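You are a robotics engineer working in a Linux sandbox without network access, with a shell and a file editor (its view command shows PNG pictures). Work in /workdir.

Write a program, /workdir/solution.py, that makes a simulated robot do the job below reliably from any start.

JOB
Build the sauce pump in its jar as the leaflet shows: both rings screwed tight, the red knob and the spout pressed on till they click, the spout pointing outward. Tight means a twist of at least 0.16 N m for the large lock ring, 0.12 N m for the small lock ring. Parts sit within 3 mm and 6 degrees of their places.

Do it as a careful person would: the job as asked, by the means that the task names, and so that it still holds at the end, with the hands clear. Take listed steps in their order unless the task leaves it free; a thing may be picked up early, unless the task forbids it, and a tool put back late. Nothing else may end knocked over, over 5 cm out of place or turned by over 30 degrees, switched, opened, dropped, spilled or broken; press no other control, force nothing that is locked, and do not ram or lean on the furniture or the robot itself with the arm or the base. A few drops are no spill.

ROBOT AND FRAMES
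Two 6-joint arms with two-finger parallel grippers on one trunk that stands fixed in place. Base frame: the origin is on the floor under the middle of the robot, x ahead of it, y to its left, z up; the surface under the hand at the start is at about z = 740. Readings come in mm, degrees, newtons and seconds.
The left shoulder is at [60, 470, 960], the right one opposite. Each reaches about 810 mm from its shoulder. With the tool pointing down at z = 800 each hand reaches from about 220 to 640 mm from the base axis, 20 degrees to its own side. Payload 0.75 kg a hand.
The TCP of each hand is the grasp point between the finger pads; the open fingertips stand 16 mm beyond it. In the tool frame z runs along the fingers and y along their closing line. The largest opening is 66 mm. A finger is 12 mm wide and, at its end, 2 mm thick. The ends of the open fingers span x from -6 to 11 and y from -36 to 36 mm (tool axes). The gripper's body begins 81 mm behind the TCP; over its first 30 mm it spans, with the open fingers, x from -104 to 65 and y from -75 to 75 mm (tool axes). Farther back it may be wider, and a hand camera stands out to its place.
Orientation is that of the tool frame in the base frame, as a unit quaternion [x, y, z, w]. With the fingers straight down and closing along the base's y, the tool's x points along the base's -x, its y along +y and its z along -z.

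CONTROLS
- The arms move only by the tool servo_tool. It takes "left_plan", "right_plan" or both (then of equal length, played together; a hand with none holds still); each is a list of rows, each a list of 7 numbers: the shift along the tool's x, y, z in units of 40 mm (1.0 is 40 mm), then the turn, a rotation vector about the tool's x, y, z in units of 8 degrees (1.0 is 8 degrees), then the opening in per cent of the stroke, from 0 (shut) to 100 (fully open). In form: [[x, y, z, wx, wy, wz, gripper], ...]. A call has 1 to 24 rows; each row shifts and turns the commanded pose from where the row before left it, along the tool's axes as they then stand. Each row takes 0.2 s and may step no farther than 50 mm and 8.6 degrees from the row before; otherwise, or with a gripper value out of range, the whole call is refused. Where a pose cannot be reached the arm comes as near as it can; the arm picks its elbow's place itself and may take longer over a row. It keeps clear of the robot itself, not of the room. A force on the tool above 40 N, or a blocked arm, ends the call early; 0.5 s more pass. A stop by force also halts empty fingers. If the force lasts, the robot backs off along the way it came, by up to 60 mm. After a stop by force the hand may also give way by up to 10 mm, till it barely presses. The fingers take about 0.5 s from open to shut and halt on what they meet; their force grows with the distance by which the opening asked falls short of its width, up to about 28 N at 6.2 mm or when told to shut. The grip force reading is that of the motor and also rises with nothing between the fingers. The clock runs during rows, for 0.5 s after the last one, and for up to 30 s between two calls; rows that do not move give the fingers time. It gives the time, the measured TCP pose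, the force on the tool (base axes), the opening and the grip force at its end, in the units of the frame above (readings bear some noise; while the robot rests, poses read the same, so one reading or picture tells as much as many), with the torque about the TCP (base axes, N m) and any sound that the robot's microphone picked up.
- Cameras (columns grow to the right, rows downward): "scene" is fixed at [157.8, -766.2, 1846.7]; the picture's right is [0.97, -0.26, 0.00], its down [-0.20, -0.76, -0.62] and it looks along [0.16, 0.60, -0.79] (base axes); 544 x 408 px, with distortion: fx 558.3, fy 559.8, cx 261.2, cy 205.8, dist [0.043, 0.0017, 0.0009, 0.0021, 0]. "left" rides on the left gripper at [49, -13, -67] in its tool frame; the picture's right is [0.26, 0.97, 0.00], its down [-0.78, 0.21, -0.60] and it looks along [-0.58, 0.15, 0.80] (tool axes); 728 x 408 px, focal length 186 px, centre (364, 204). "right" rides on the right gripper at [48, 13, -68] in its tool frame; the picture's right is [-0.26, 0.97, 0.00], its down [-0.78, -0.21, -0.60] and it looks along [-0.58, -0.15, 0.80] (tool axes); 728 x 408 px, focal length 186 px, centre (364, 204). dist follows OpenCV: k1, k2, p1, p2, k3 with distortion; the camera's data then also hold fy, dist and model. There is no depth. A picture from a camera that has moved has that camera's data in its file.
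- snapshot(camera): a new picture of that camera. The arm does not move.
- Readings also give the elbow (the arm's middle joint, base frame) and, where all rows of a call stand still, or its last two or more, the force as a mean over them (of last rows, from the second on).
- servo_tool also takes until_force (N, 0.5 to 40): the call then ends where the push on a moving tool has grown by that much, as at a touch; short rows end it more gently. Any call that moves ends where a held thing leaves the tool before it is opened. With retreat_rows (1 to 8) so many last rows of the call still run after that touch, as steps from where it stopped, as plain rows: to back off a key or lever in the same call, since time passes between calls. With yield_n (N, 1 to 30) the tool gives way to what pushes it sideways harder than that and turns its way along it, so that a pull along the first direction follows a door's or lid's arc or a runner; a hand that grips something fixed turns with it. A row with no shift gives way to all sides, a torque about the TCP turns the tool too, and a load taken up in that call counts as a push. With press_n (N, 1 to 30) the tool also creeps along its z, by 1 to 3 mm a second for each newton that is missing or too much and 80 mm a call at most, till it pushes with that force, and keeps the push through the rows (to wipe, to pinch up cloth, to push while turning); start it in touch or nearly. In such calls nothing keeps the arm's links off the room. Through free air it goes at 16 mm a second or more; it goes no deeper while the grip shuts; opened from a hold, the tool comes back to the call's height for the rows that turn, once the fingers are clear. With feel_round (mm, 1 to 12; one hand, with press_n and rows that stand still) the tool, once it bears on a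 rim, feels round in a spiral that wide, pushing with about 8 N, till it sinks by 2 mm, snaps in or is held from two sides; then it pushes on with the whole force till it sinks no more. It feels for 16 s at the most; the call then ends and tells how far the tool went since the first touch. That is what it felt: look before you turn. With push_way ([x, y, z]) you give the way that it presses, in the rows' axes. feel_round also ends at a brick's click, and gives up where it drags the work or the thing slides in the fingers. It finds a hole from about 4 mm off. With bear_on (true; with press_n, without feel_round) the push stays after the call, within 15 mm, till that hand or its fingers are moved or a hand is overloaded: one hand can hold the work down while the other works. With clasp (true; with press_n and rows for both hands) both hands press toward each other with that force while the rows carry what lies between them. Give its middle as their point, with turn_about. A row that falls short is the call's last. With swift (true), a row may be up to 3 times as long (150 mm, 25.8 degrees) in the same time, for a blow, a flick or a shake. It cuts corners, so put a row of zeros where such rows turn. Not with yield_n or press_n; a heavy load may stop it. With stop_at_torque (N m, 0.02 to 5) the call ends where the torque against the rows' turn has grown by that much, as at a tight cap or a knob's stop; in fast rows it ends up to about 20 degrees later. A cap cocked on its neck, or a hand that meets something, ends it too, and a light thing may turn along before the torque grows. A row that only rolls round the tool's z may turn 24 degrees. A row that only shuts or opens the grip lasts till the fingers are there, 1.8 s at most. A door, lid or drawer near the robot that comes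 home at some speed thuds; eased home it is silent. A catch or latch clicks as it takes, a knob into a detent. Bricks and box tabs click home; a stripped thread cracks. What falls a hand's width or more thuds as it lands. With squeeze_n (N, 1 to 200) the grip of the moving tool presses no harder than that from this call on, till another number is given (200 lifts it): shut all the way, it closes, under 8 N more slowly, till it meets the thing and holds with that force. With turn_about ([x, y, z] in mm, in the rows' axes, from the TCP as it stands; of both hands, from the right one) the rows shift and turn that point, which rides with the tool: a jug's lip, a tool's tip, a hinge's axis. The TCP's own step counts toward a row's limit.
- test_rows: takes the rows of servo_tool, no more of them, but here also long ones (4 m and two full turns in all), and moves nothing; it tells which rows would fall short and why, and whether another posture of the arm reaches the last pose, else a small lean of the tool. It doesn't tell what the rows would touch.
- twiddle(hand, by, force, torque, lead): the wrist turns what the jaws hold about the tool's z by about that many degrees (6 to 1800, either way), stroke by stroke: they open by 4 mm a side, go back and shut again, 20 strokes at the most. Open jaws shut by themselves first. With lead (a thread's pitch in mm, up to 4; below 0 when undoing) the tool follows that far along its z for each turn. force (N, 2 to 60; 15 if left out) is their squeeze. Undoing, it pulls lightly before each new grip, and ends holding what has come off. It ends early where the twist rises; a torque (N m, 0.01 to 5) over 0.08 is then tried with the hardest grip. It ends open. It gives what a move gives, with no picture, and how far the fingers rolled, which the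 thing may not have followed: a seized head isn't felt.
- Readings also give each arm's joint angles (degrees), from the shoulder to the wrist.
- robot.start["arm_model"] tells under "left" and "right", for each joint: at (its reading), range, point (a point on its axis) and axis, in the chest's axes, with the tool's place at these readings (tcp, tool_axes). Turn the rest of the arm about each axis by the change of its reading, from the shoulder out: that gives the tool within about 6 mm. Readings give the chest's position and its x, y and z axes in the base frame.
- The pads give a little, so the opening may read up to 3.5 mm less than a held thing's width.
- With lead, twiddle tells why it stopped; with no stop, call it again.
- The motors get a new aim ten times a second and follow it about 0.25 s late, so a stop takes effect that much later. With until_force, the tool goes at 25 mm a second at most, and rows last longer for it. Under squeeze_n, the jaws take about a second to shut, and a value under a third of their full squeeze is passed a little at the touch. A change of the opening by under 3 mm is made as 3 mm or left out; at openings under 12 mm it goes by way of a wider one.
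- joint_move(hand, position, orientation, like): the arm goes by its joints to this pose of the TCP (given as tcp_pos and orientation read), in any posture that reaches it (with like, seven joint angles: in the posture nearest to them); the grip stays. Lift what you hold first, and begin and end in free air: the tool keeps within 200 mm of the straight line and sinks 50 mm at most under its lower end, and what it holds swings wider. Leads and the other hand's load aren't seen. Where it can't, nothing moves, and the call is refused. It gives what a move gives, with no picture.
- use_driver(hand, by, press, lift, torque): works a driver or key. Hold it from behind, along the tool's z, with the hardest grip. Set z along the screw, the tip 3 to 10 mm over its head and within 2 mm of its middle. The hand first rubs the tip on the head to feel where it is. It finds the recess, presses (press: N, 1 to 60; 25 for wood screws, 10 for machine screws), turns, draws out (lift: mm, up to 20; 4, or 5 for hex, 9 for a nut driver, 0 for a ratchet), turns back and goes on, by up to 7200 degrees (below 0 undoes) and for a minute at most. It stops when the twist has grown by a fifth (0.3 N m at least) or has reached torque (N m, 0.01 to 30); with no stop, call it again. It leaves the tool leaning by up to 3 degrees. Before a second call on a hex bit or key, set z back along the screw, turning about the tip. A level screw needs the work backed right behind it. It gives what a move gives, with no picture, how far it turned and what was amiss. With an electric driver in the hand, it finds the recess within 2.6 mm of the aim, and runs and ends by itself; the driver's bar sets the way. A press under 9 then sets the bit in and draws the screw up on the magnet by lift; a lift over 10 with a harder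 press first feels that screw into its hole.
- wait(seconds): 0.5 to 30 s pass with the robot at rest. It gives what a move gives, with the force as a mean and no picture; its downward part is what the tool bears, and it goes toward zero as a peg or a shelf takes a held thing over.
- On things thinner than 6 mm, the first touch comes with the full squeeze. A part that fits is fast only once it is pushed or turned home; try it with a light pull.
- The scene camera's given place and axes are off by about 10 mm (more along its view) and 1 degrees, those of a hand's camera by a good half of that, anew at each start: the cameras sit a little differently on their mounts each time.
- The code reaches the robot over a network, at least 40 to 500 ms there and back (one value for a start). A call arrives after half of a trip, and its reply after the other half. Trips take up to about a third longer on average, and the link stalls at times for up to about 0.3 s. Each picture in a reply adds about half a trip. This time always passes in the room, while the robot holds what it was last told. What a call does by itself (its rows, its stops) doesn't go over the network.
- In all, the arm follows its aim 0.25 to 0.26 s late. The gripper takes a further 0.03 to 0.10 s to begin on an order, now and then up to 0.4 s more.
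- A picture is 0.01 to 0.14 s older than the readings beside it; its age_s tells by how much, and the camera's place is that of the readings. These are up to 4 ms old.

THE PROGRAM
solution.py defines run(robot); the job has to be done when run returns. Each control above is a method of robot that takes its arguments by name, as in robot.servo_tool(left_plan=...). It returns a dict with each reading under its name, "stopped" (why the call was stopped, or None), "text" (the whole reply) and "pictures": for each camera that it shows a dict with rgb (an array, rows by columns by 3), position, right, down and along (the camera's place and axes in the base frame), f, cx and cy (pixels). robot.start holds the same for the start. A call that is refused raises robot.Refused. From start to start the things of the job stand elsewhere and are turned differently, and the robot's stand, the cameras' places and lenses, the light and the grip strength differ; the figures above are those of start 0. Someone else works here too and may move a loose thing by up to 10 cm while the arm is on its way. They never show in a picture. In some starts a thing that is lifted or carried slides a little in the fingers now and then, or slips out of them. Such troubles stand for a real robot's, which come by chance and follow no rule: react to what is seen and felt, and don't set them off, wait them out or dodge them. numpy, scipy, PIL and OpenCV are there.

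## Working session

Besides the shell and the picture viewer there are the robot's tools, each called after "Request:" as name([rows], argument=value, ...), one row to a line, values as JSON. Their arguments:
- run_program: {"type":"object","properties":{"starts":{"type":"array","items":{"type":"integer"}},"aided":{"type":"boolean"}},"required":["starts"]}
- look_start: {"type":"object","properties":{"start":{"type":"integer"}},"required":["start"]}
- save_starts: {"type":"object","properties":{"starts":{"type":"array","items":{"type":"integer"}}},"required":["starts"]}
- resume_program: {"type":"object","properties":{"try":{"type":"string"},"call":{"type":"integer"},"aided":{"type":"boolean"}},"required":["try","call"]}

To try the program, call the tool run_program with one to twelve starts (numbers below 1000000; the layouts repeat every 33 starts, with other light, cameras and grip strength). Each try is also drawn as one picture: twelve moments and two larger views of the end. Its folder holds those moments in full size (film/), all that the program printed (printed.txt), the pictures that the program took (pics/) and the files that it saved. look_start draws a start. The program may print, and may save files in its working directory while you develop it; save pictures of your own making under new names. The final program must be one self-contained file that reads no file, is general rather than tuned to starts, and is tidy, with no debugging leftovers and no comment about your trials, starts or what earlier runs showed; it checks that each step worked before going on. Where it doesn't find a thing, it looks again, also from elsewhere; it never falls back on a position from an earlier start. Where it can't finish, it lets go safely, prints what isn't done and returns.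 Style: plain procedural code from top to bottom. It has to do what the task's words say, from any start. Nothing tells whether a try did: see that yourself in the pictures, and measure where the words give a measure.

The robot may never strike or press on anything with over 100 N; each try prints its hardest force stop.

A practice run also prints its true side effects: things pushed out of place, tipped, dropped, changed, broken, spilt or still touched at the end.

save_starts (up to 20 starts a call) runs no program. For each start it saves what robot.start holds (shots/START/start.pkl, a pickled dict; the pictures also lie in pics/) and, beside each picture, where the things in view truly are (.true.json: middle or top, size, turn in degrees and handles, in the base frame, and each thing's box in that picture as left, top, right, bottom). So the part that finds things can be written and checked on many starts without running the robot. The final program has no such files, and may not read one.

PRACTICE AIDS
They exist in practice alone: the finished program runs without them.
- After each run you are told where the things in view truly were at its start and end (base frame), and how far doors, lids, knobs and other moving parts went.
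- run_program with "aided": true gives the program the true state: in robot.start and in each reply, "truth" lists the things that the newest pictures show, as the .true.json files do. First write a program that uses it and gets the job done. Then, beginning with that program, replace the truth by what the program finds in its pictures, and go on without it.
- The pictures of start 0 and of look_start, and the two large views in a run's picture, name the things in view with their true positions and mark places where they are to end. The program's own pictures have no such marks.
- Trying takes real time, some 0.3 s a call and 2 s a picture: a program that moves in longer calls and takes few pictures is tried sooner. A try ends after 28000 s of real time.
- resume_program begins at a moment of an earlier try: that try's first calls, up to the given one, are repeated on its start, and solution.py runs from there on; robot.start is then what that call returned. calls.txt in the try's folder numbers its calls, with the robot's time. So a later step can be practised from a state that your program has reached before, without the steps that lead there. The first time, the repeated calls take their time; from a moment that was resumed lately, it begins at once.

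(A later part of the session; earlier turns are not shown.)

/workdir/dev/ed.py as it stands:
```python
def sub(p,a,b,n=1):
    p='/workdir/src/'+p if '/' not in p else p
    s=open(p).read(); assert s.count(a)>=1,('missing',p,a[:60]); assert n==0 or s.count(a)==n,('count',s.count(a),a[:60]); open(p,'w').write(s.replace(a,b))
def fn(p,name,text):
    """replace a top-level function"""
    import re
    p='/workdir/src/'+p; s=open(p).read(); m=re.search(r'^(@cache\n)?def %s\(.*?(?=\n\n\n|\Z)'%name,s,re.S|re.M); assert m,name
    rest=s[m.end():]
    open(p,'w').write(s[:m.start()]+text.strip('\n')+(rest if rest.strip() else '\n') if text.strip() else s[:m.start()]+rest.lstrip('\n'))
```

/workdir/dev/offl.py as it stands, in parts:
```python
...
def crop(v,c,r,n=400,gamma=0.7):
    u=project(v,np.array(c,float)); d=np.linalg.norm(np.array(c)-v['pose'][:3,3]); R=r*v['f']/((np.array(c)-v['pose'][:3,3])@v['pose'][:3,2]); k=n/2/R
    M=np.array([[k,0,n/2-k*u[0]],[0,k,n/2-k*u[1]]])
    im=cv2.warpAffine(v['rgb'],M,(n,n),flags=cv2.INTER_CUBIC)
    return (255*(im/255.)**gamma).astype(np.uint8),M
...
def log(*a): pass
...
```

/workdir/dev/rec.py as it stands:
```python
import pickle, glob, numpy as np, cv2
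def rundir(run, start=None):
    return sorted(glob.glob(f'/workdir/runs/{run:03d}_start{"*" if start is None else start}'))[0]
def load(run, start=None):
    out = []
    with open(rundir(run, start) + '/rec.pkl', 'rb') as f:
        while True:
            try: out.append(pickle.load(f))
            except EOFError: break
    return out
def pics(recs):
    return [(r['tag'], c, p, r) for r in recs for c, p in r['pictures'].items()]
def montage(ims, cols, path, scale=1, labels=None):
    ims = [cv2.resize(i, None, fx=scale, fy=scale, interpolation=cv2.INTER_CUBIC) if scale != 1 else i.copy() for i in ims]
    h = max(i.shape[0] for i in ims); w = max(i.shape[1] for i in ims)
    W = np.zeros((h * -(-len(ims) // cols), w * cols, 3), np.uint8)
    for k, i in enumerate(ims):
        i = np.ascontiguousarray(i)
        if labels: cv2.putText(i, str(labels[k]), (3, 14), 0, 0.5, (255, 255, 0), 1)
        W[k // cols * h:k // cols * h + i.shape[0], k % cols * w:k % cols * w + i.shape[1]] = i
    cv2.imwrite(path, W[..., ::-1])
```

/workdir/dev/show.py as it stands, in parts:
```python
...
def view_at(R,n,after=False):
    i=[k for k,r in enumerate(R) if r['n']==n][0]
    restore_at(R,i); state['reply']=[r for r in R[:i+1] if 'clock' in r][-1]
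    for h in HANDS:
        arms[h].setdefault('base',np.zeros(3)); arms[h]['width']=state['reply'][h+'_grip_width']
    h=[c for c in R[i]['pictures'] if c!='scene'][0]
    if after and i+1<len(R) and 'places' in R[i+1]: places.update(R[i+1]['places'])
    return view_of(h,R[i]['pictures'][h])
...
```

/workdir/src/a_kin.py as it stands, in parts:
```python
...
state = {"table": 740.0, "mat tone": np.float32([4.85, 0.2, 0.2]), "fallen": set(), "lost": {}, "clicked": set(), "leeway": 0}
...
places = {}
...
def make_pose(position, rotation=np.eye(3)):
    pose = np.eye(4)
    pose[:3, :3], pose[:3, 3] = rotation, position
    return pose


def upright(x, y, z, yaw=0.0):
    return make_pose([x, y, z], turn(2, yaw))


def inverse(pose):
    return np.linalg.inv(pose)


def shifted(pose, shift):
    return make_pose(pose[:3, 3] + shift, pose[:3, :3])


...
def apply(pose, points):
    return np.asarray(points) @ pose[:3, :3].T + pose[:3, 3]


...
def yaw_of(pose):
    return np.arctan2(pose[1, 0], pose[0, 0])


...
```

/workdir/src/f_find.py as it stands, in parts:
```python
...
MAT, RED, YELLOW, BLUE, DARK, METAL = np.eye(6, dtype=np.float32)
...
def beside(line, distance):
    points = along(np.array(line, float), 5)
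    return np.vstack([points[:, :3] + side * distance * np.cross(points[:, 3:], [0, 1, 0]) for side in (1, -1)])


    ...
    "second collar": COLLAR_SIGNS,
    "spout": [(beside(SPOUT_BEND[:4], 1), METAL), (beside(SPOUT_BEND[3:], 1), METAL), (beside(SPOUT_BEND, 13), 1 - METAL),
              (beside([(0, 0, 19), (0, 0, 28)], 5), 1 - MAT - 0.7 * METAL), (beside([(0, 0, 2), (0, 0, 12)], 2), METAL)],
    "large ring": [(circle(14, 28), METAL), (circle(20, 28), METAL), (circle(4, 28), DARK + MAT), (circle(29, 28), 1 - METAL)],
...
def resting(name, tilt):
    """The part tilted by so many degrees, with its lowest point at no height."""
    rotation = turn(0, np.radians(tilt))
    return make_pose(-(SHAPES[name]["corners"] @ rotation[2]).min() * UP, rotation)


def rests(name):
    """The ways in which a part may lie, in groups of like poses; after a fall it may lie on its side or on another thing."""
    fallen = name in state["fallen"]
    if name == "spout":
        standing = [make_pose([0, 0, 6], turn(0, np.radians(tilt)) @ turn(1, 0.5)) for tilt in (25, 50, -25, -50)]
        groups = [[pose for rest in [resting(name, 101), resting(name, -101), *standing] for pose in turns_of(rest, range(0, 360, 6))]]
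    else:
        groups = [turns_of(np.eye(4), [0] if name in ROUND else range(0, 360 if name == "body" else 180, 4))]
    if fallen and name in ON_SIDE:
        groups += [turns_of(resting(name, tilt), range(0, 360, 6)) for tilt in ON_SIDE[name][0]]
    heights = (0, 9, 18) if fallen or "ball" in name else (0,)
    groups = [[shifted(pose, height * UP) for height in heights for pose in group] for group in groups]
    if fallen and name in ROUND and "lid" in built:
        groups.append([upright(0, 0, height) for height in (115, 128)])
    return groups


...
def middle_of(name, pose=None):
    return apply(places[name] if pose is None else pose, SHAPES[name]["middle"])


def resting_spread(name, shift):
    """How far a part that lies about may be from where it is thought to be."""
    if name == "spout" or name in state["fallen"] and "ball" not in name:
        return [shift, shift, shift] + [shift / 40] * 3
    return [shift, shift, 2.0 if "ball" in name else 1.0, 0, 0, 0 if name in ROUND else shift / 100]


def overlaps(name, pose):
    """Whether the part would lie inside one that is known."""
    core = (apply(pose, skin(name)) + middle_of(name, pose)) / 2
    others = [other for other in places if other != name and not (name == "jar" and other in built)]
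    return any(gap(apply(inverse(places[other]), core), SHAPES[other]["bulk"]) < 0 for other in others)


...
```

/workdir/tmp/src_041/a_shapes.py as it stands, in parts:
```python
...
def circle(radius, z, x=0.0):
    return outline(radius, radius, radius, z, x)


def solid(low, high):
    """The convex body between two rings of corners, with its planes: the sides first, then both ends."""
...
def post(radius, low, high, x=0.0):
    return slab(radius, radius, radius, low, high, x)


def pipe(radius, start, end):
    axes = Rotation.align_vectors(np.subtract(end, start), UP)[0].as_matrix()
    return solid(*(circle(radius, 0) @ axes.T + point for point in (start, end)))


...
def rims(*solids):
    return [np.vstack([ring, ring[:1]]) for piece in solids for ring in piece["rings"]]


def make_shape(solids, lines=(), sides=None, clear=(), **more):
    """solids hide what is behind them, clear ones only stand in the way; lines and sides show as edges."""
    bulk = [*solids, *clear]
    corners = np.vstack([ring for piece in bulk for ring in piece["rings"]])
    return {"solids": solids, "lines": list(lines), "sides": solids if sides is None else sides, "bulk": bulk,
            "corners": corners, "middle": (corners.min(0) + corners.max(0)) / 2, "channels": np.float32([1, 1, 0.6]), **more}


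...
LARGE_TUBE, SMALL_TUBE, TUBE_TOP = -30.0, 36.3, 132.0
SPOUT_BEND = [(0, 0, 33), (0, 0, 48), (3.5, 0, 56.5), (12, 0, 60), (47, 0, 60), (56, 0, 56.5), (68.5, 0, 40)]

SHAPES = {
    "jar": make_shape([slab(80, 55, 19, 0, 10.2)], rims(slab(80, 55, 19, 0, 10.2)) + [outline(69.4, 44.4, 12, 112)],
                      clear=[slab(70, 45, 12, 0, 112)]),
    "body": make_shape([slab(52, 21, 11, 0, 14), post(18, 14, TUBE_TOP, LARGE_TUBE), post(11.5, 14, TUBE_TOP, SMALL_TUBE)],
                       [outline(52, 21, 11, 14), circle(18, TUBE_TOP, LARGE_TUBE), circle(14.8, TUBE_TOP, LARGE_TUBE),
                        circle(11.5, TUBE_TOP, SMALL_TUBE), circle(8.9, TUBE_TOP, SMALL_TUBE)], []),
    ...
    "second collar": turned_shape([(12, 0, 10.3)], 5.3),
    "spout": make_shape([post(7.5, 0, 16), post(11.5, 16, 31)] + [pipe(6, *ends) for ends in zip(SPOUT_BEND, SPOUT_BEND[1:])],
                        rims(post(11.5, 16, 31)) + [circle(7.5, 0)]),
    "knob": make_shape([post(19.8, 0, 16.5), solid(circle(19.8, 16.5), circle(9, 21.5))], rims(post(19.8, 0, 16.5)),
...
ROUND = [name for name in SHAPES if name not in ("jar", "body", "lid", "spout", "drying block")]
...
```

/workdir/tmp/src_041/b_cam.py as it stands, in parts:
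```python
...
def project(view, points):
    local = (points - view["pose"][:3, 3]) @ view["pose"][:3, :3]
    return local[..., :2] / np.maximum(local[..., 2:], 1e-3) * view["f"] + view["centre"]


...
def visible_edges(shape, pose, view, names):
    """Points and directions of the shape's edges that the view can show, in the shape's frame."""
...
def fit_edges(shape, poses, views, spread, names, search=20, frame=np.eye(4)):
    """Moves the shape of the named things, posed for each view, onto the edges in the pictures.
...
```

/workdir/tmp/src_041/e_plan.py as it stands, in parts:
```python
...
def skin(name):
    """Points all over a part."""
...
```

```bash
cd /workdir/dev; cat > t55.py <<'E'
from show import *
import re
D=[]
for run,ss in ((42,(101,103,107,111,117,120)),(38,(99,100,104,106))):
    for s in ss:
        L=open(rundir(run,s)+'/log.txt').read()
        ns=[int(m) for m in re.findall(r'#(\d+)\s+sighted spout',L)][:6]
        ms=[int(m) for m in re.findall(r'#(\d+)\s+in hand spout',L)][:6]
        R=load(run,s)
        tab=np.median([p[2,3] for n,p in [r for r in R if r['n']==50][0]['places'].items() if n!='spout'])
        for n in ns+ms:
            v=view_at(R,n,True); P=places['spout'].copy()
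            if n in ms: P=v['tool']@[r for r in R if r['n']==n+1][0]['arms'][v['hand']]['grip']
            t=[[t for t in r['truth'] if 'spout' in t['name']] for r in R if r['n']<=n and r.get('truth')]; t=[x for x in t if x][-1][0]
            v['things'].pop('spout',None)
            D.append(dict(run=run,s=s,n=n,v=v,P=P,tab=tab,held=n in ms,t=t))
        del R
pickle.dump(D,open('../tmp/spout_views.pkl','wb')); print(len(D))
E
python t55.py
cat > t56.py <<'E'
from offl import *
cv2.setNumThreads(1)
D=[d for d in pickle.load(open('../tmp/spout_views.pkl','rb')) if not d['held'] and d['t']['tilt']==101]
def shape(rs,rc,z0,z1,rp,H,R,L,ex,ez):
    a=np.radians([0,30,60,90]); B=[(0,0,z1+2)]+[(R-R*np.cos(t),0,H-R+R*np.sin(t)) for t in a]+[(L,0,H),(L+9,0,H-3.5),(ex,0,ez)]
    return make_shape([post(rs,0,z0),post(rc,z0,z1)]+[pipe(rp,*e) for e in zip(B,B[1:])],rims(post(rc,z0,z1))+[circle(rs,0)])
def flat(P,tab):
    r=resting('spout',101*np.sign(P[2,1])); Q=upright(0,0,tab,yaw_of(P))@r
    return shifted(Q,(middle_of('spout',P)-middle_of('spout',Q))*[1,1,0])
def fit(S,d,zs=0.01,search=10):
    fr=inverse(d['Q'])@make_pose(middle_of('spout',d['Q']))
    c,sh,n=fit_edges(S,[d['Q']],[d['v']],[3,3,zs,0,0,.04],['spout'],search,fr); return d['Q']@c,sh
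for d in D:
    d['Q']=flat(d['P'],d['tab']); d['Q'],sh=fit(SHAPES['spout'],d)
print(len(D),'old free z',np.array([(fit(SHAPES['spout'],d,4)[0]-d['Q'])[2,3] for d in D]))
p=dict(rs=7.5,rc=11.5,z0=16,z1=31,rp=6,H=60,R=12,L=47,ex=68.5,ez=40)
def score(p,keep=False):
    S=shape(**p); o=[fit(S,d,search=0) for d in D]
    if keep:
        for d,x in zip(D,o): d['Q']=x[0]
    return np.mean([x[1] for x in o])
best=score(p); print(best)
for step in (1,0.5,0.3):
    for k in p:
        for sg in (1,-1):
            while True:
                q={**p,k:p[k]+sg*step*(0.5 if k[0]=='r' else 1)}; s=score(q)
                if s>best+.0005: best,p=s,q
                else: break
        best=score(p,True)
    print(best,p,flush=True)
S=shape(**p)
print('new free z',np.array([(fit(S,d,4)[0]-d['Q'])[2,3] for d in D]))
ims=[]
for d in D[::len(D)//6][:6]:
    v=d['v']; im,M=crop(v,middle_of('spout',d['Q']),55,460)
    e=visible_edges(S,d['Q'],v,['spout'])
    for u in project(v,apply(d['Q'],e[:,:3]))@M[:,:2].T+M[:,2]: cv2.circle(im,(int(u[0]*16),int(u[1]*16)),16,(255,0,255),-1,cv2.LINE_AA,4)
    ims.append(im)
montage(ims,3,'/workdir/tmp/o.png')
E
time python t56.py
```

```text
100
46 old free z [-4.   -3.95 -6.94 -5.3  -4.89 -3.31 -3.07 -2.49 -2.4  -2.12 -2.99 -2.5  -2.41 -6.3  -5.4  -4.93 -5.13 -4.25 -6.02 -3.56 -2.85 -1.7  -4.1  -4.34 -1.54 -1.02 -1.18 -1.74 -6.1  -5.19 -0.98 -1.32 -2.69
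 -2.95 -6.05 -6.07 -4.78 -5.17 -4.99 -5.79 -6.15 -5.25 -2.97 -4.03 -2.65 -3.27]
0.33870082802075346
0.45271484377303567 {'rs': 8.0, 'rc': 11.0, 'z0': 18, 'z1': 31, 'rp': 6, 'H': 60, 'R': 11, 'L': 49, 'ex': 66.5, 'ez': 40}
0.4659919178758414 {'rs': 7.75, 'rc': 11.0, 'z0': 18, 'z1': 31, 'rp': 6, 'H': 60, 'R': 11.5, 'L': 49.5, 'ex': 65.5, 'ez': 40}
0.4721577012177729 {'rs': 7.75, 'rc': 11.0, 'z0': 18, 'z1': 30.7, 'rp': 6, 'H': 60, 'R': 11.5, 'L': 50.39999999999999, 'ex': 65.2, 'ez': 40}
new free z [ 0.52  0.36 -1.53 -0.8  -5.59  0.01 -0.11  0.42  0.59  0.45  0.83  1.13  0.98 -1.44 -0.65 -2.6  -0.55 -0.74 -3.44 -0.25  0.56  1.29 -0.27 -0.77  0.16  0.73  0.79  1.18 -0.77 -0.31  0.25  0.36 -0.57
 -0.49 -1.66 -1.46 -0.63 -0.97 -0.48 -0.78 -2.91 -2.08 -2.1  -0.32  0.59  0.02]
real	1m10.107s
user	1m14.568s
sys	0m0.280s
```

View /workdir/tmp/o.png

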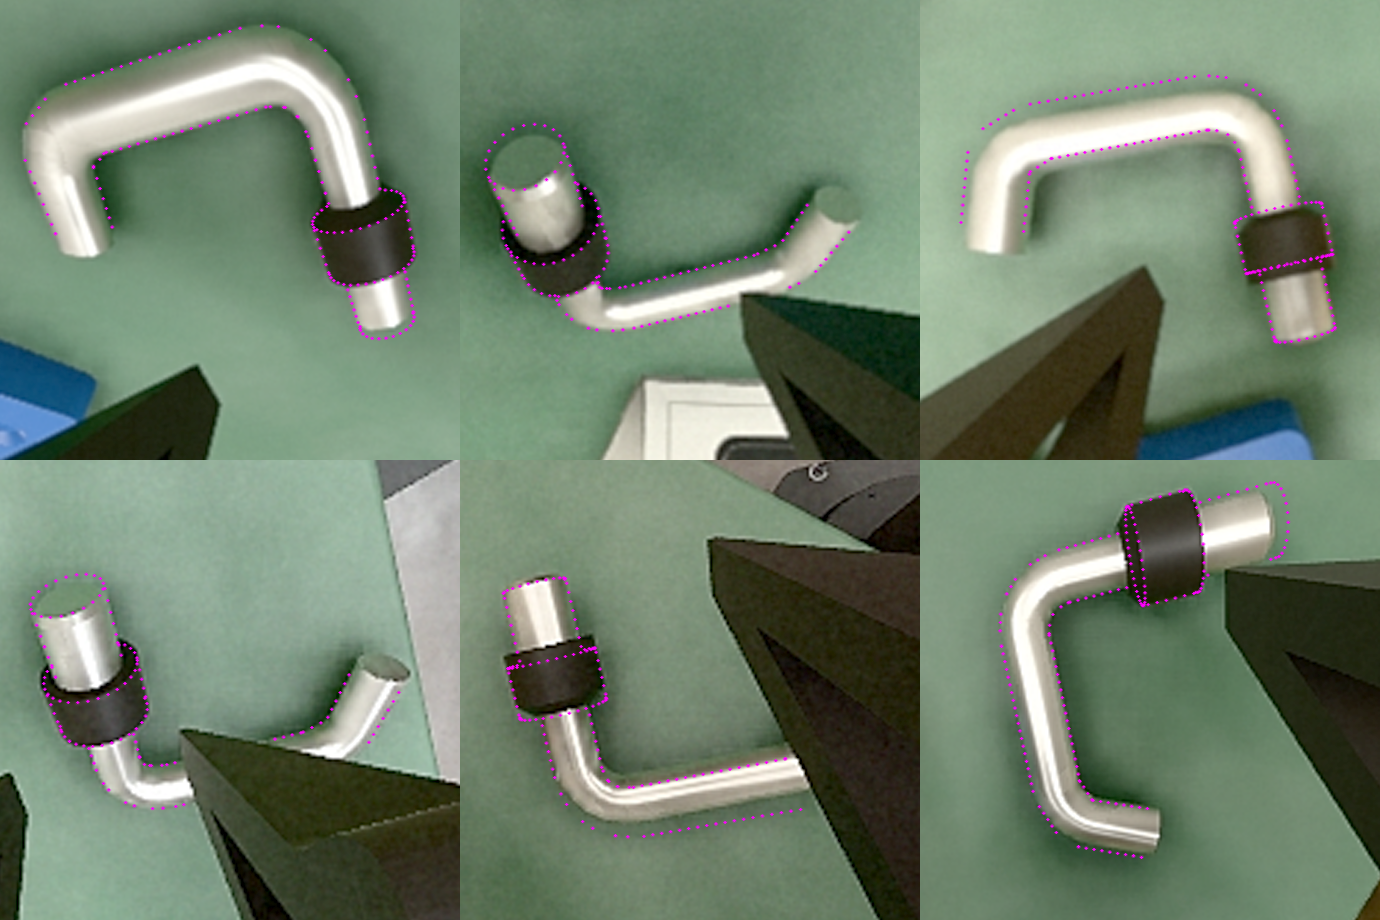

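```bash
cd /workdir/dev; cat > t57.py <<'E'
from offl import *
D=[d for d in pickle.load(open('../tmp/spout_views.pkl','rb')) if not d['held'] and d['t']['tilt']==101]
def flat(P,tab):
    r=resting('spout',101*np.sign(P[2,1])); Q=upright(0,0,tab,yaw_of(P))@r
    return shifted(Q,(middle_of('spout',P)-middle_of('spout',Q))*[1,1,0])
for d in D:
    d['Q']=flat(d['P'],d['tab']); e=apply(inverse(d['Q']),d['v']['pose'][:3,3]); d['e']=e; d['ang']=np.degrees(np.arctan2(np.hypot(e[0]-15,e[2]-25),abs(e[1])))
D.sort(key=lambda d:d['ang']); ims=[]; seen=set()
for d in D:
    if (d['s'],d['n']//12) in seen: continue
    seen.add((d['s'],d['n']//12))
    k=6; X,Z=np.meshgrid(np.arange(-22,88,1/k),np.arange(76,-12,-1/k)); G=np.dstack([X,0*X,Z])
    u=project(d['v'],apply(d['Q'],G)).astype(np.float32); im=cv2.remap(d['v']['rgb'],u[...,0],u[...,1],cv2.INTER_CUBIC); im=(255*(im/255.)**.7).astype(np.uint8)
    for x in range(-20,88,10):
        for z in range(-10,76,10): cv2.drawMarker(im,((x+22)*k,(76-z)*k),(255,0,255) if x and z else (255,0,0),0,6)
    ims.append(im); print(d['s'],d['n'],d['e'],d['ang'])
    if len(ims)==4: break
montage(ims,2,'/workdir/tmp/o.png')
E
python t57.py
```

```text
120 565 [ 19.95 113.99  21.44] 3.0606565887182753
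111 606 [ 14.39 115.05  18.73] 3.1349424847724703
111 625 [ 15.01 124.05  16.49] 3.9232923714980266
120 563 [ 17.09 126.8   16.27] 4.050560181126394
```

View /workdir/tmp/o.png

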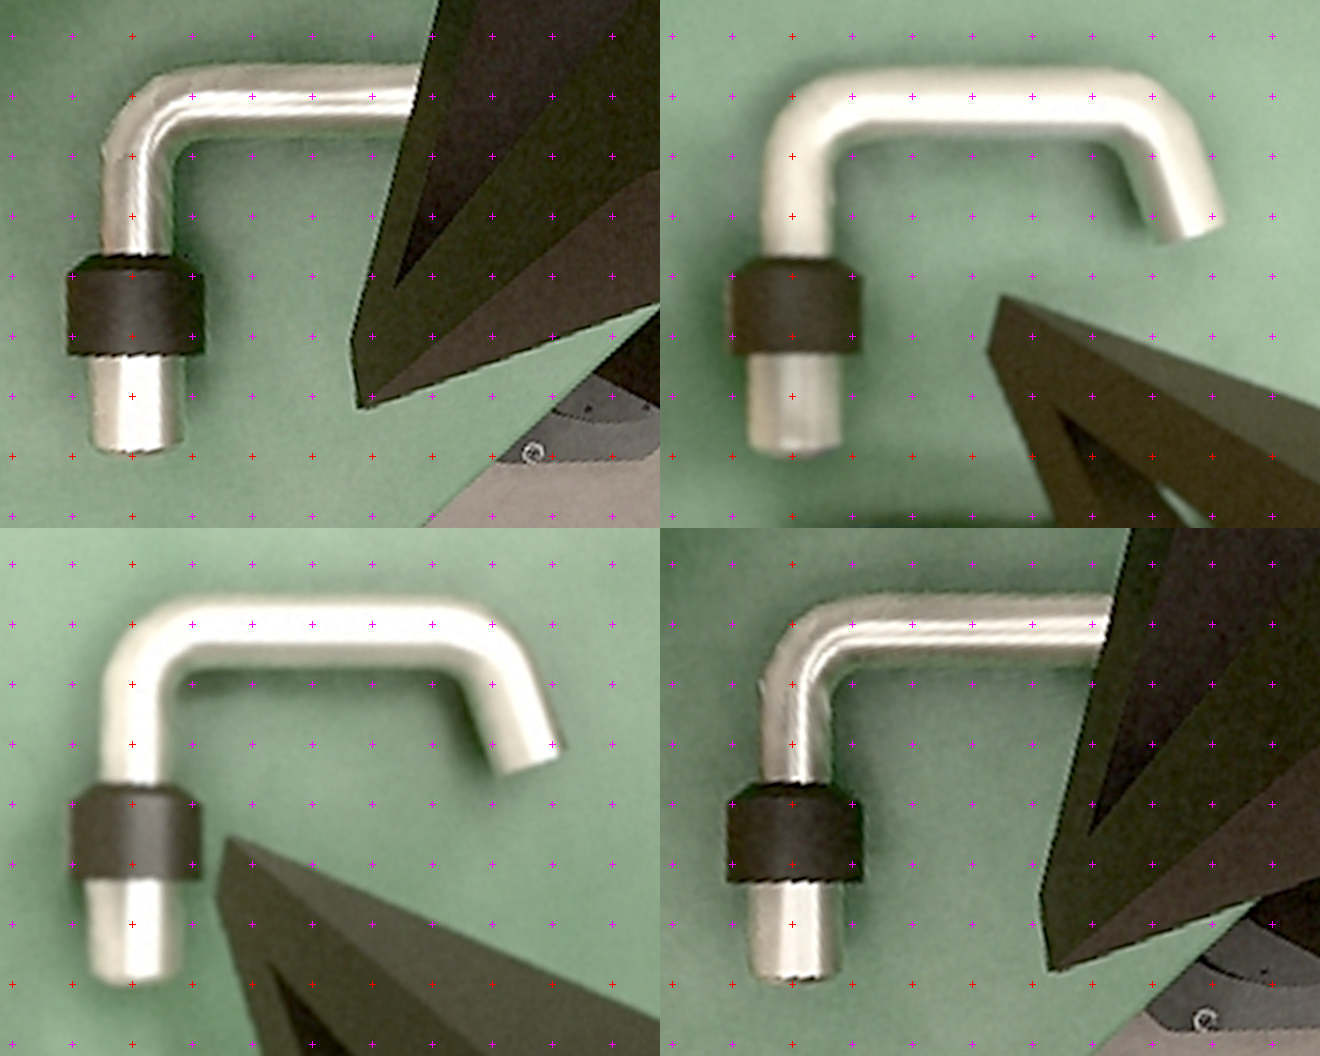

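```bash
cd /workdir/dev; python - <<'E'
s=open('t56.py').read()
a=s.index('def shape'); b=s.index('def flat')
s=s[:a]+'''def shape(rs,rc,z0,z1,z2,r2,rp,H,R,L,bx,bz,cx,cz,ex,ez):
    a=np.radians([0,30,60,90]); B=[(0,0,z2)]+[(R-R*np.cos(t),0,H-R+R*np.sin(t)) for t in a]+[(L,0,H),(bx,0,bz),(cx,0,cz),(ex,0,ez)]
    P=[pipe(rp,*e) for e in zip(B,B[1:])]
    return make_shape([post(rs,0,z0),post(rc,z0,z1),solid(circle(rc,z1),circle(r2,z2))]+P,rims(post(rc,z0,z1))+[circle(rs,0),circle(rp,z2)]+rims(P[-1])[1:])
'''+s[b:]
s=s.replace("p=dict(rs=7.5,rc=11.5,z0=16,z1=31,rp=6,H=60,R=12,L=47,ex=68.5,ez=40)","p=dict(rs=7.8,rc=11.4,z0=16,z1=29.5,z2=32,r2=7.5,rp=6,H=58,R=11,L=51,bx=57,bz=56,cx=60.5,cz=51.5,ex=66,ez=36.3)\nfor d in D: d['Q']=fit(shape(**p),d)[0]")
s=s.replace("(1,0.5,0.3)","(0.6,0.3)")
open('t56.py','w').write(s)
E
time python t56.py
```

```text
46 old free z [-4.   -3.95 -6.94 -5.3  -4.89 -3.31 -3.07 -2.49 -2.4  -2.12 -2.99 -2.5  -2.41 -6.3  -5.4  -4.93 -5.13 -4.25 -6.02 -3.56 -2.85 -1.7  -4.1  -4.34 -1.54 -1.02 -1.18 -1.74 -6.1  -5.19 -0.98 -1.32 -2.69
 -2.95 -6.05 -6.07 -4.78 -5.17 -4.99 -5.79 -6.15 -5.25 -2.97 -4.03 -2.65 -3.27]
0.41080546967614734
0.48351379386336685 {'rs': 7.8, 'rc': 10.799999999999999, 'z0': 16, 'z1': 28.9, 'z2': 32, 'r2': 7.5, 'rp': 6, 'H': 58, 'R': 11.6, 'L': 50.4, 'bx': 57, 'bz': 56, 'cx': 59.9, 'cz': 50.9, 'ex': 66, 'ez': 36.3}
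0.5000021243532656 {'rs': 7.8, 'rc': 10.95, 'z0': 16, 'z1': 28.9, 'z2': 31.7, 'r2': 7.5, 'rp': 6, 'H': 58, 'R': 11.6, 'L': 50.4, 'bx': 57, 'bz': 56, 'cx': 59.9, 'cz': 50.9, 'ex': 65.7, 'ez': 36.0}
new free z [ 0.78  0.46 -1.14 -0.55 -0.16 -0.07 -0.16 -0.03  0.15  0.5   1.04  1.24  0.99 -0.76 -0.49 -2.21 -0.76 -0.8  -2.18  0.17  0.33  1.64 -0.05 -0.58  0.22  0.27  0.34 -0.03 -0.78 -0.39  0.33  0.43 -0.58
 -0.45 -1.13 -1.27 -0.14 -0.81 -0.28 -0.57 -2.08 -1.92  0.37 -0.15  0.58 -0.03]
real	1m6.457s
user	1m11.969s
sys	0m0.258s
```

View /workdir/tmp/o.png

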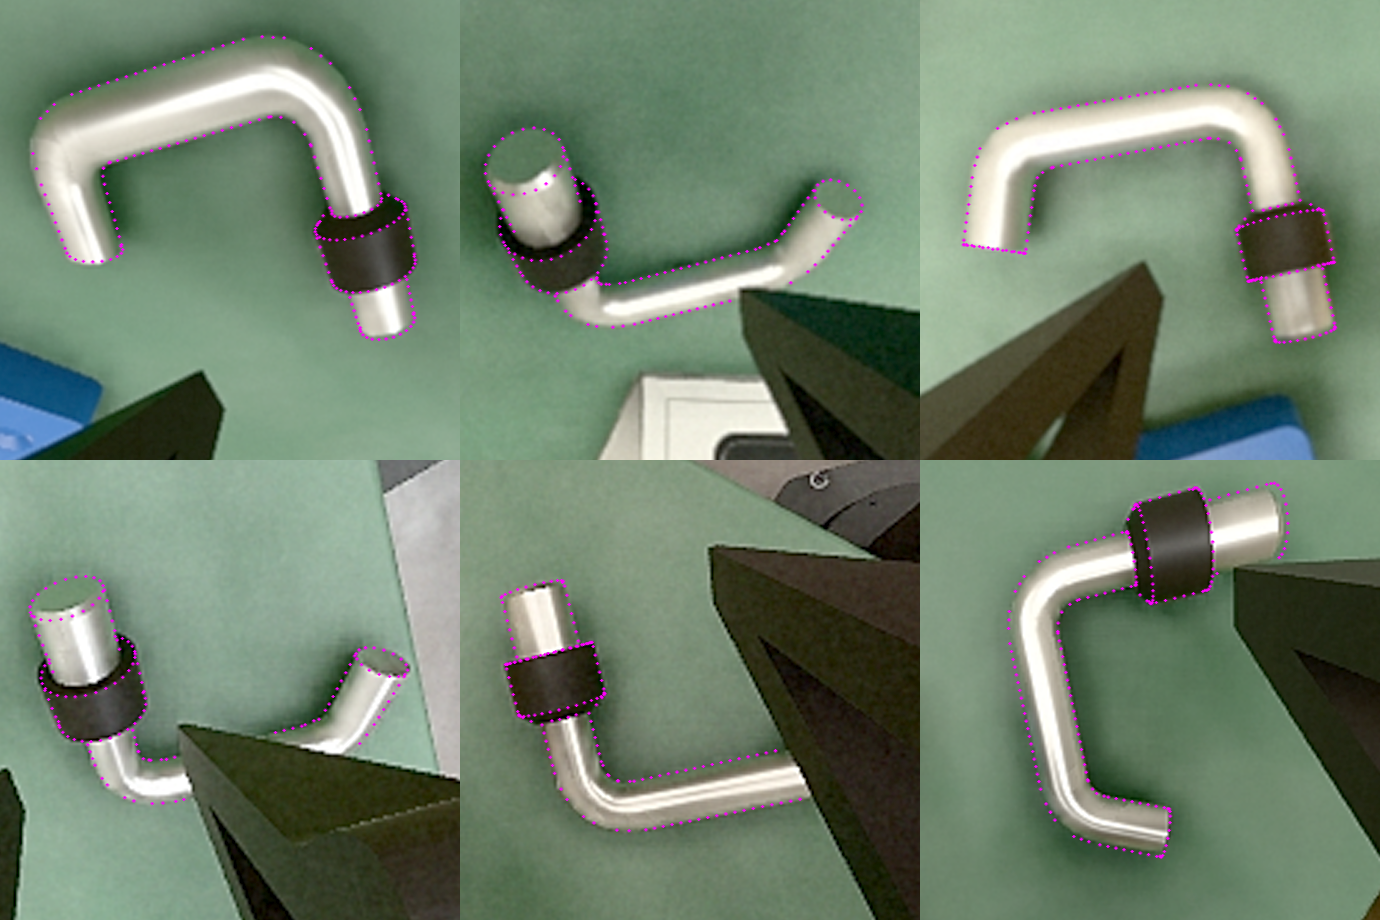

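```bash
cd /workdir; cp -r src tmp/src_042; cd dev; python - <<'E'
from ed import *
sub('a_shapes.py','SPOUT_BEND = [(0, 0, 33), (0, 0, 48), (3.5, 0, 56.5), (12, 0, 60), (47, 0, 60), (56, 0, 56.5), (68.5, 0, 40)]',
'''SPOUT_BEND = [(0, 0, 32), (0, 0, 46.4), (1.6, 0, 52.2), (5.8, 0, 56.4), (11.6, 0, 58), (50.4, 0, 58), (57, 0, 56), (60, 0, 51),
              (65.7, 0, 36)]
SPOUT_PIPES = [pipe(6, *ends) for ends in zip(SPOUT_BEND, SPOUT_BEND[1:])]''')
sub('a_shapes.py','''    "spout": make_shape([post(7.5, 0, 16), post(11.5, 16, 31)] + [pipe(6, *ends) for ends in zip(SPOUT_BEND, SPOUT_BEND[1:])],
                        rims(post(11.5, 16, 31)) + [circle(7.5, 0)]),''',
'''    "spout": make_shape([post(7.8, 0, 16), post(11, 16, 29), solid(circle(11, 29), circle(7.5, 31.8)), *SPOUT_PIPES],
                        rims(post(11, 16, 29)) + [circle(7.4, 0), circle(6, 31.8), rims(SPOUT_PIPES[-1])[1]]),''')
sub('f_find.py','''    "spout": [(beside(SPOUT_BEND[:4], 1), METAL), (beside(SPOUT_BEND[3:], 1), METAL), (beside(SPOUT_BEND, 13), 1 - METAL),
              (beside([(0, 0, 19), (0, 0, 28)], 5), 1 - MAT - 0.7 * METAL), (beside([(0, 0, 2), (0, 0, 12)], 2), METAL)],''',
'''    "spout": [(beside(SPOUT_BEND[:5], 1), METAL), (beside(SPOUT_BEND[4:], 1), METAL), (beside(SPOUT_BEND, 13), 1 - METAL),
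              (beside([(0, 0, 18), (0, 0, 28)], 5), 1 - MAT - 0.7 * METAL), (beside([(0, 0, 2), (0, 0, 12)], 2), METAL + 0.3 * MAT)],''')
sub('f_find.py','''    core = (apply(pose, skin(name)) + middle_of(name, pose)) / 2
''','''    centres = np.array([np.mean(piece["rings"], (0, 1)) for piece in SHAPES[name]["bulk"]])
    core = apply(pose, (skin(name) + centres[cKDTree(centres).query(skin(name))[1]]) / 2)
''')
sub('f_find.py','''def rests(name):''','''def bench_rests(name):
    """The ways in which a part lies on the bare bench when it has not fallen over."""
    return [resting(name, tilt) for tilt in ((101, -101) if name == "spout" else (0,))]


def rests(name):''')
sub('f_find.py','[resting(name, 101), resting(name, -101), *standing]','bench_rests(name) + standing')
fn('f_find.py','resting_spread','''
def resting_spread(name, shift, depth):
    """How far a thing that lies about may be from where it is thought to be; it has less play in depth if it is known to rest."""
    if name in state["fallen"] and "ball" not in name:
        return [shift, shift, depth, depth / 40, depth / 40, shift / 40]
    return [shift, shift, 2.0 if "ball" in name else 1.0, 0, 0, 0 if name in ROUND else shift / 100]


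def bed_down(name):
    """Takes a thing that lies about as it would on the bare bench to lie exactly so."""
    for rest in bench_rests(name):
        rest = upright(0, 0, state["table"], yaw_of(places[name])) @ rest
        shift = middle_of(name) - middle_of(name, rest)
        if rest[2, :3] @ places[name][2, :3] > 0.99 and abs(shift[2]) < 3:
            places[name] = shifted(rest, shift * [1, 1, 0])
            state["fallen"].discard(name)
''')
E
grep -n "fallen\|resting_spread" ../src/*.py; cat ../src/h_jar.py
```

```text
../src/a_kin.py:29:state = {"table": 740.0, "mat tone": np.float32([4.85, 0.2, 0.2]), "fallen": set(), "lost": {}, "clicked": set(), "leeway": 0}
../src/f_find.py:84:# A part that has fallen over lies at one of these tilts, and shows the colours of its pieces.
../src/f_find.py:114:    """The ways in which a part lies on the bare bench when it has not fallen over."""
../src/f_find.py:120:    fallen = name in state["fallen"]
../src/f_find.py:126:    if fallen and name in ON_SIDE:
../src/f_find.py:128:    heights = (0, 9, 18) if fallen or "ball" in name else (0,)
../src/f_find.py:130:    if fallen and name in ROUND and "lid" in built:
../src/f_find.py:184:def resting_spread(name, shift, depth):
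../src/f_find.py:186:    if name in state["fallen"] and "ball" not in name:
../src/f_find.py:198:            state["fallen"].discard(name)
../src/f_find.py:218:            correction, share, _ = fit_edges(SHAPES[name], [pose] * len(views), views, resting_spread(name, 3), [name], 8)
../src/g_hand.py:45:    share, colour = refit(name, views, resting_spread(name, 4)), match(name, places[name], views)
../src/g_hand.py:95:        state["fallen"].discard(name)
../src/g_hand.py:185:    state["fallen"].add(name)
../src/g_hand.py:201:        state["fallen"].discard(name)
# ---------------------------------------------------------------- bringing the jar within reach

# A hand that points straight down works this far from its shoulder.
UPRIGHT_REACH = 548.0
# For the bulky parts: how far from a shoulder they are easily taken and put, how steeply it gets harder,
# and what it costs to pass them to the other hand.
BULKY = {"lid": (590, 545, 30, 6), "body": (620, 570, 24, 3)}


def station_cost(jar):
    """How awkward the building is with the jar here, counted in extra moves of a part; endless if a ring could not be turned."""
    tubes = shoulder_distances(apply(jar, [[SMALL_TUBE, 0, 0], [-SMALL_TUBE, 0, 0]])).min(0).max()
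    if tubes > UPRIGHT_REACH or mat_margin(apply(jar, SHAPES["jar"]["lines"][0])).min() < -6:
        return np.inf
    names = [name for name in GRIPS if name in places]
    take_within, put_within, steepness, handing_over = np.array([BULKY.get(name, (660, 610, 14, 1.3)) for name in names]).T
    taking = 0.4 * (shoulder_distances(np.array([places[name][:3, 3] for name in names])) / take_within) ** 14
    putting = 0.4 * (shoulder_distances(jar[:3, 3])[:, None] / put_within) ** steepness
    return (tubes / 545) ** 16 + np.minimum((taking + putting).min(0), handing_over + taking.min(0) + putting.min(0)).sum()


def track_of(shift):
    """The space that the jar's base sweeps, in the jar's frame."""
    base = SHAPES["jar"]["lines"][0][:, :2]
    corners = np.vstack([base, base + (shift @ places["jar"][:3, :3])[:2]])
    corners = corners[ConvexHull(corners).vertices]
    return solid(*(np.column_stack([corners, np.full(len(corners), z)]) for z in (-50.0, 300.0)))


def in_the_way(shift, clouds):
    """The things, given as flat clouds of points in the jar's frame, that the jar would come too near to on its way."""
    track, start, names = [track_of(shift)], [track_of(0 * UP)], []
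    for name, cloud in clouds.items():
        passed = gap(cloud, track) < min(gap(cloud, start) - 1, 15)
        if passed or name in GRIPS and gap(cloud - shift @ places["jar"][:3, :3], start) < 22:
            names.append(name)
    return names


def pinch_for(shift):
    """A hand and a grasp on the jar's rim, from which the pull runs through the jar's middle."""
    jar, best = places["jar"], (np.inf, None, None)
    way, points = unit(shift @ jar[:3, :3])[:2], obstacles("jar")
    for axis, half, flat in ((0, 68.5, 22), (1, 43.5, 46)):
        aside = way[1 - axis] * half / max(abs(way[axis]), 1e-3)
        point = np.r_[np.roll([np.sign(way[axis]) * half, np.clip(aside, -flat, flat)], axis), 94]
        for hand in HANDS if abs(aside) < flat + 22 else []:
            for heading in (90 - 90 * axis, 270 - 90 * axis):
                for lean in LEANS:
                    grasp = grasp_at(point, pointing(heading, lean))
                    cost = sum(pose_cost(hand, shifted(jar, share * shift) @ grasp, rise, 34, points) for share, rise in ((0, 46), (1, 40)))
                    best = min(best, (cost + (lean / 32) ** 2 + max(abs(aside) - flat, 0) / 6, hand, grasp), key=lambda found: found[0])
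    return best


def choose_station(movable, slid):
    """Where to slide the jar: the shift, the parts to be moved first, the hand and its grasp; None if it can stay."""
    jar, options = places["jar"], []
    clouds = {"clutter": state["clutter"], **{name: apply(pose, skin(name)[::3]) for name, pose in places.items() if name != "jar"}}
    clouds = {name: apply(inverse(jar), cloud) * [1, 1, 0] for name, cloud in clouds.items()}
    for spot in make_scan([], (270, 520), (-300, 300), 12)["grid"].reshape(-1, 3):
        shift = (spot - jar[:3, 3]) * [1, 1, 0]
        cost = max(station_cost(shifted(jar, shift + miss * unit(shift))) for miss in (-8, 12))
        if cost < np.inf:
            names = in_the_way(shift, clouds)
            if set(names) <= movable:
                options.append((cost + len(names) + np.linalg.norm(shift) / 200 + 1 + 3 * slid, shift, names))
    for cost, shift, names in sorted(options, key=lambda option: option[0]):
        if cost > station_cost(jar):
            break
        cost, hand, grasp = pinch_for(shift)
        if cost < np.inf:
            return shift, names, hand, grasp
    if station_cost(jar) == np.inf:
        raise RuntimeError("there is no way to bring the jar within reach")
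    return None


def slide_jar(hand, grasp, shift):
    """The jar is too heavy to carry: the hand takes part of its weight and draws it along."""
    TAG[0] = 'slide'; log('SLIDE', hand, shift, ps(places["jar"] @ grasp))  #dev
    if not reach_for(hand, "jar", grasp, 30):
        return False
    if set_opening(hand, 0, squeeze_n=200) < 8:
        start, force = true_pose(hand), 9 * UP + 5 * unit(shift)
        for share in np.r_[np.linspace(0, 1, int(np.linalg.norm(shift) / 22) + 2), 1]:
            stopped = move(hand, shifted(start, share * shift), stride=8, force=force)
            miss = start[:3, 3] + share * shift - true_pose(hand)[:3, 3]
            log('   slid %.2f' % share, miss, 'force', force, 'read', arms[hand]["force"], arms[hand]["width"])  #dev
            force = force + 0.15 * miss * [1, 1, 0]
            if stopped or np.linalg.norm(miss) > 50 or not 0.8 < arms[hand]["width"] < 10:
                break
        move(hand, make_pose([*true_pose(hand)[:2, 3], start[2, 3]], start[:3, :3]), stride=8, force=0 * UP)
        places["jar"] = shifted(places["jar"], (true_pose(hand) - start)[:3, 3] * [1, 1, 0])
    set_opening(hand, 26, rows=2)
    back_off(hand, 50)
    if sighted(hand, "jar") > 14:
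        search("jar", middle_of("jar"))
    return True


def place_jar():
    """Clears the way for the jar and slides it to where the hands can work on it."""
    movable, slid = set(GRIPS), False
    for _ in range(16):
        station = choose_station(movable, slid)
        if station is None:
            return
        shift, names, hand, grasp = station
        log('STATION', places["jar"][:3, 3] + shift, names, hand)  #dev
        track = [apply(shifted(places["jar"], share * shift), skin("jar")) for share in (0.25, 0.5, 0.75, 1)]
        if not names:
            slid |= slide_jar(hand, grasp, shift)
            continue
        name = uppermost(max(names, key=lambda name: np.ptp(SHAPES[name]["corners"], axis=0).max()))
        if not park(name, track):
            movable.discard(name)
    raise RuntimeError("the jar is not within reach")
```

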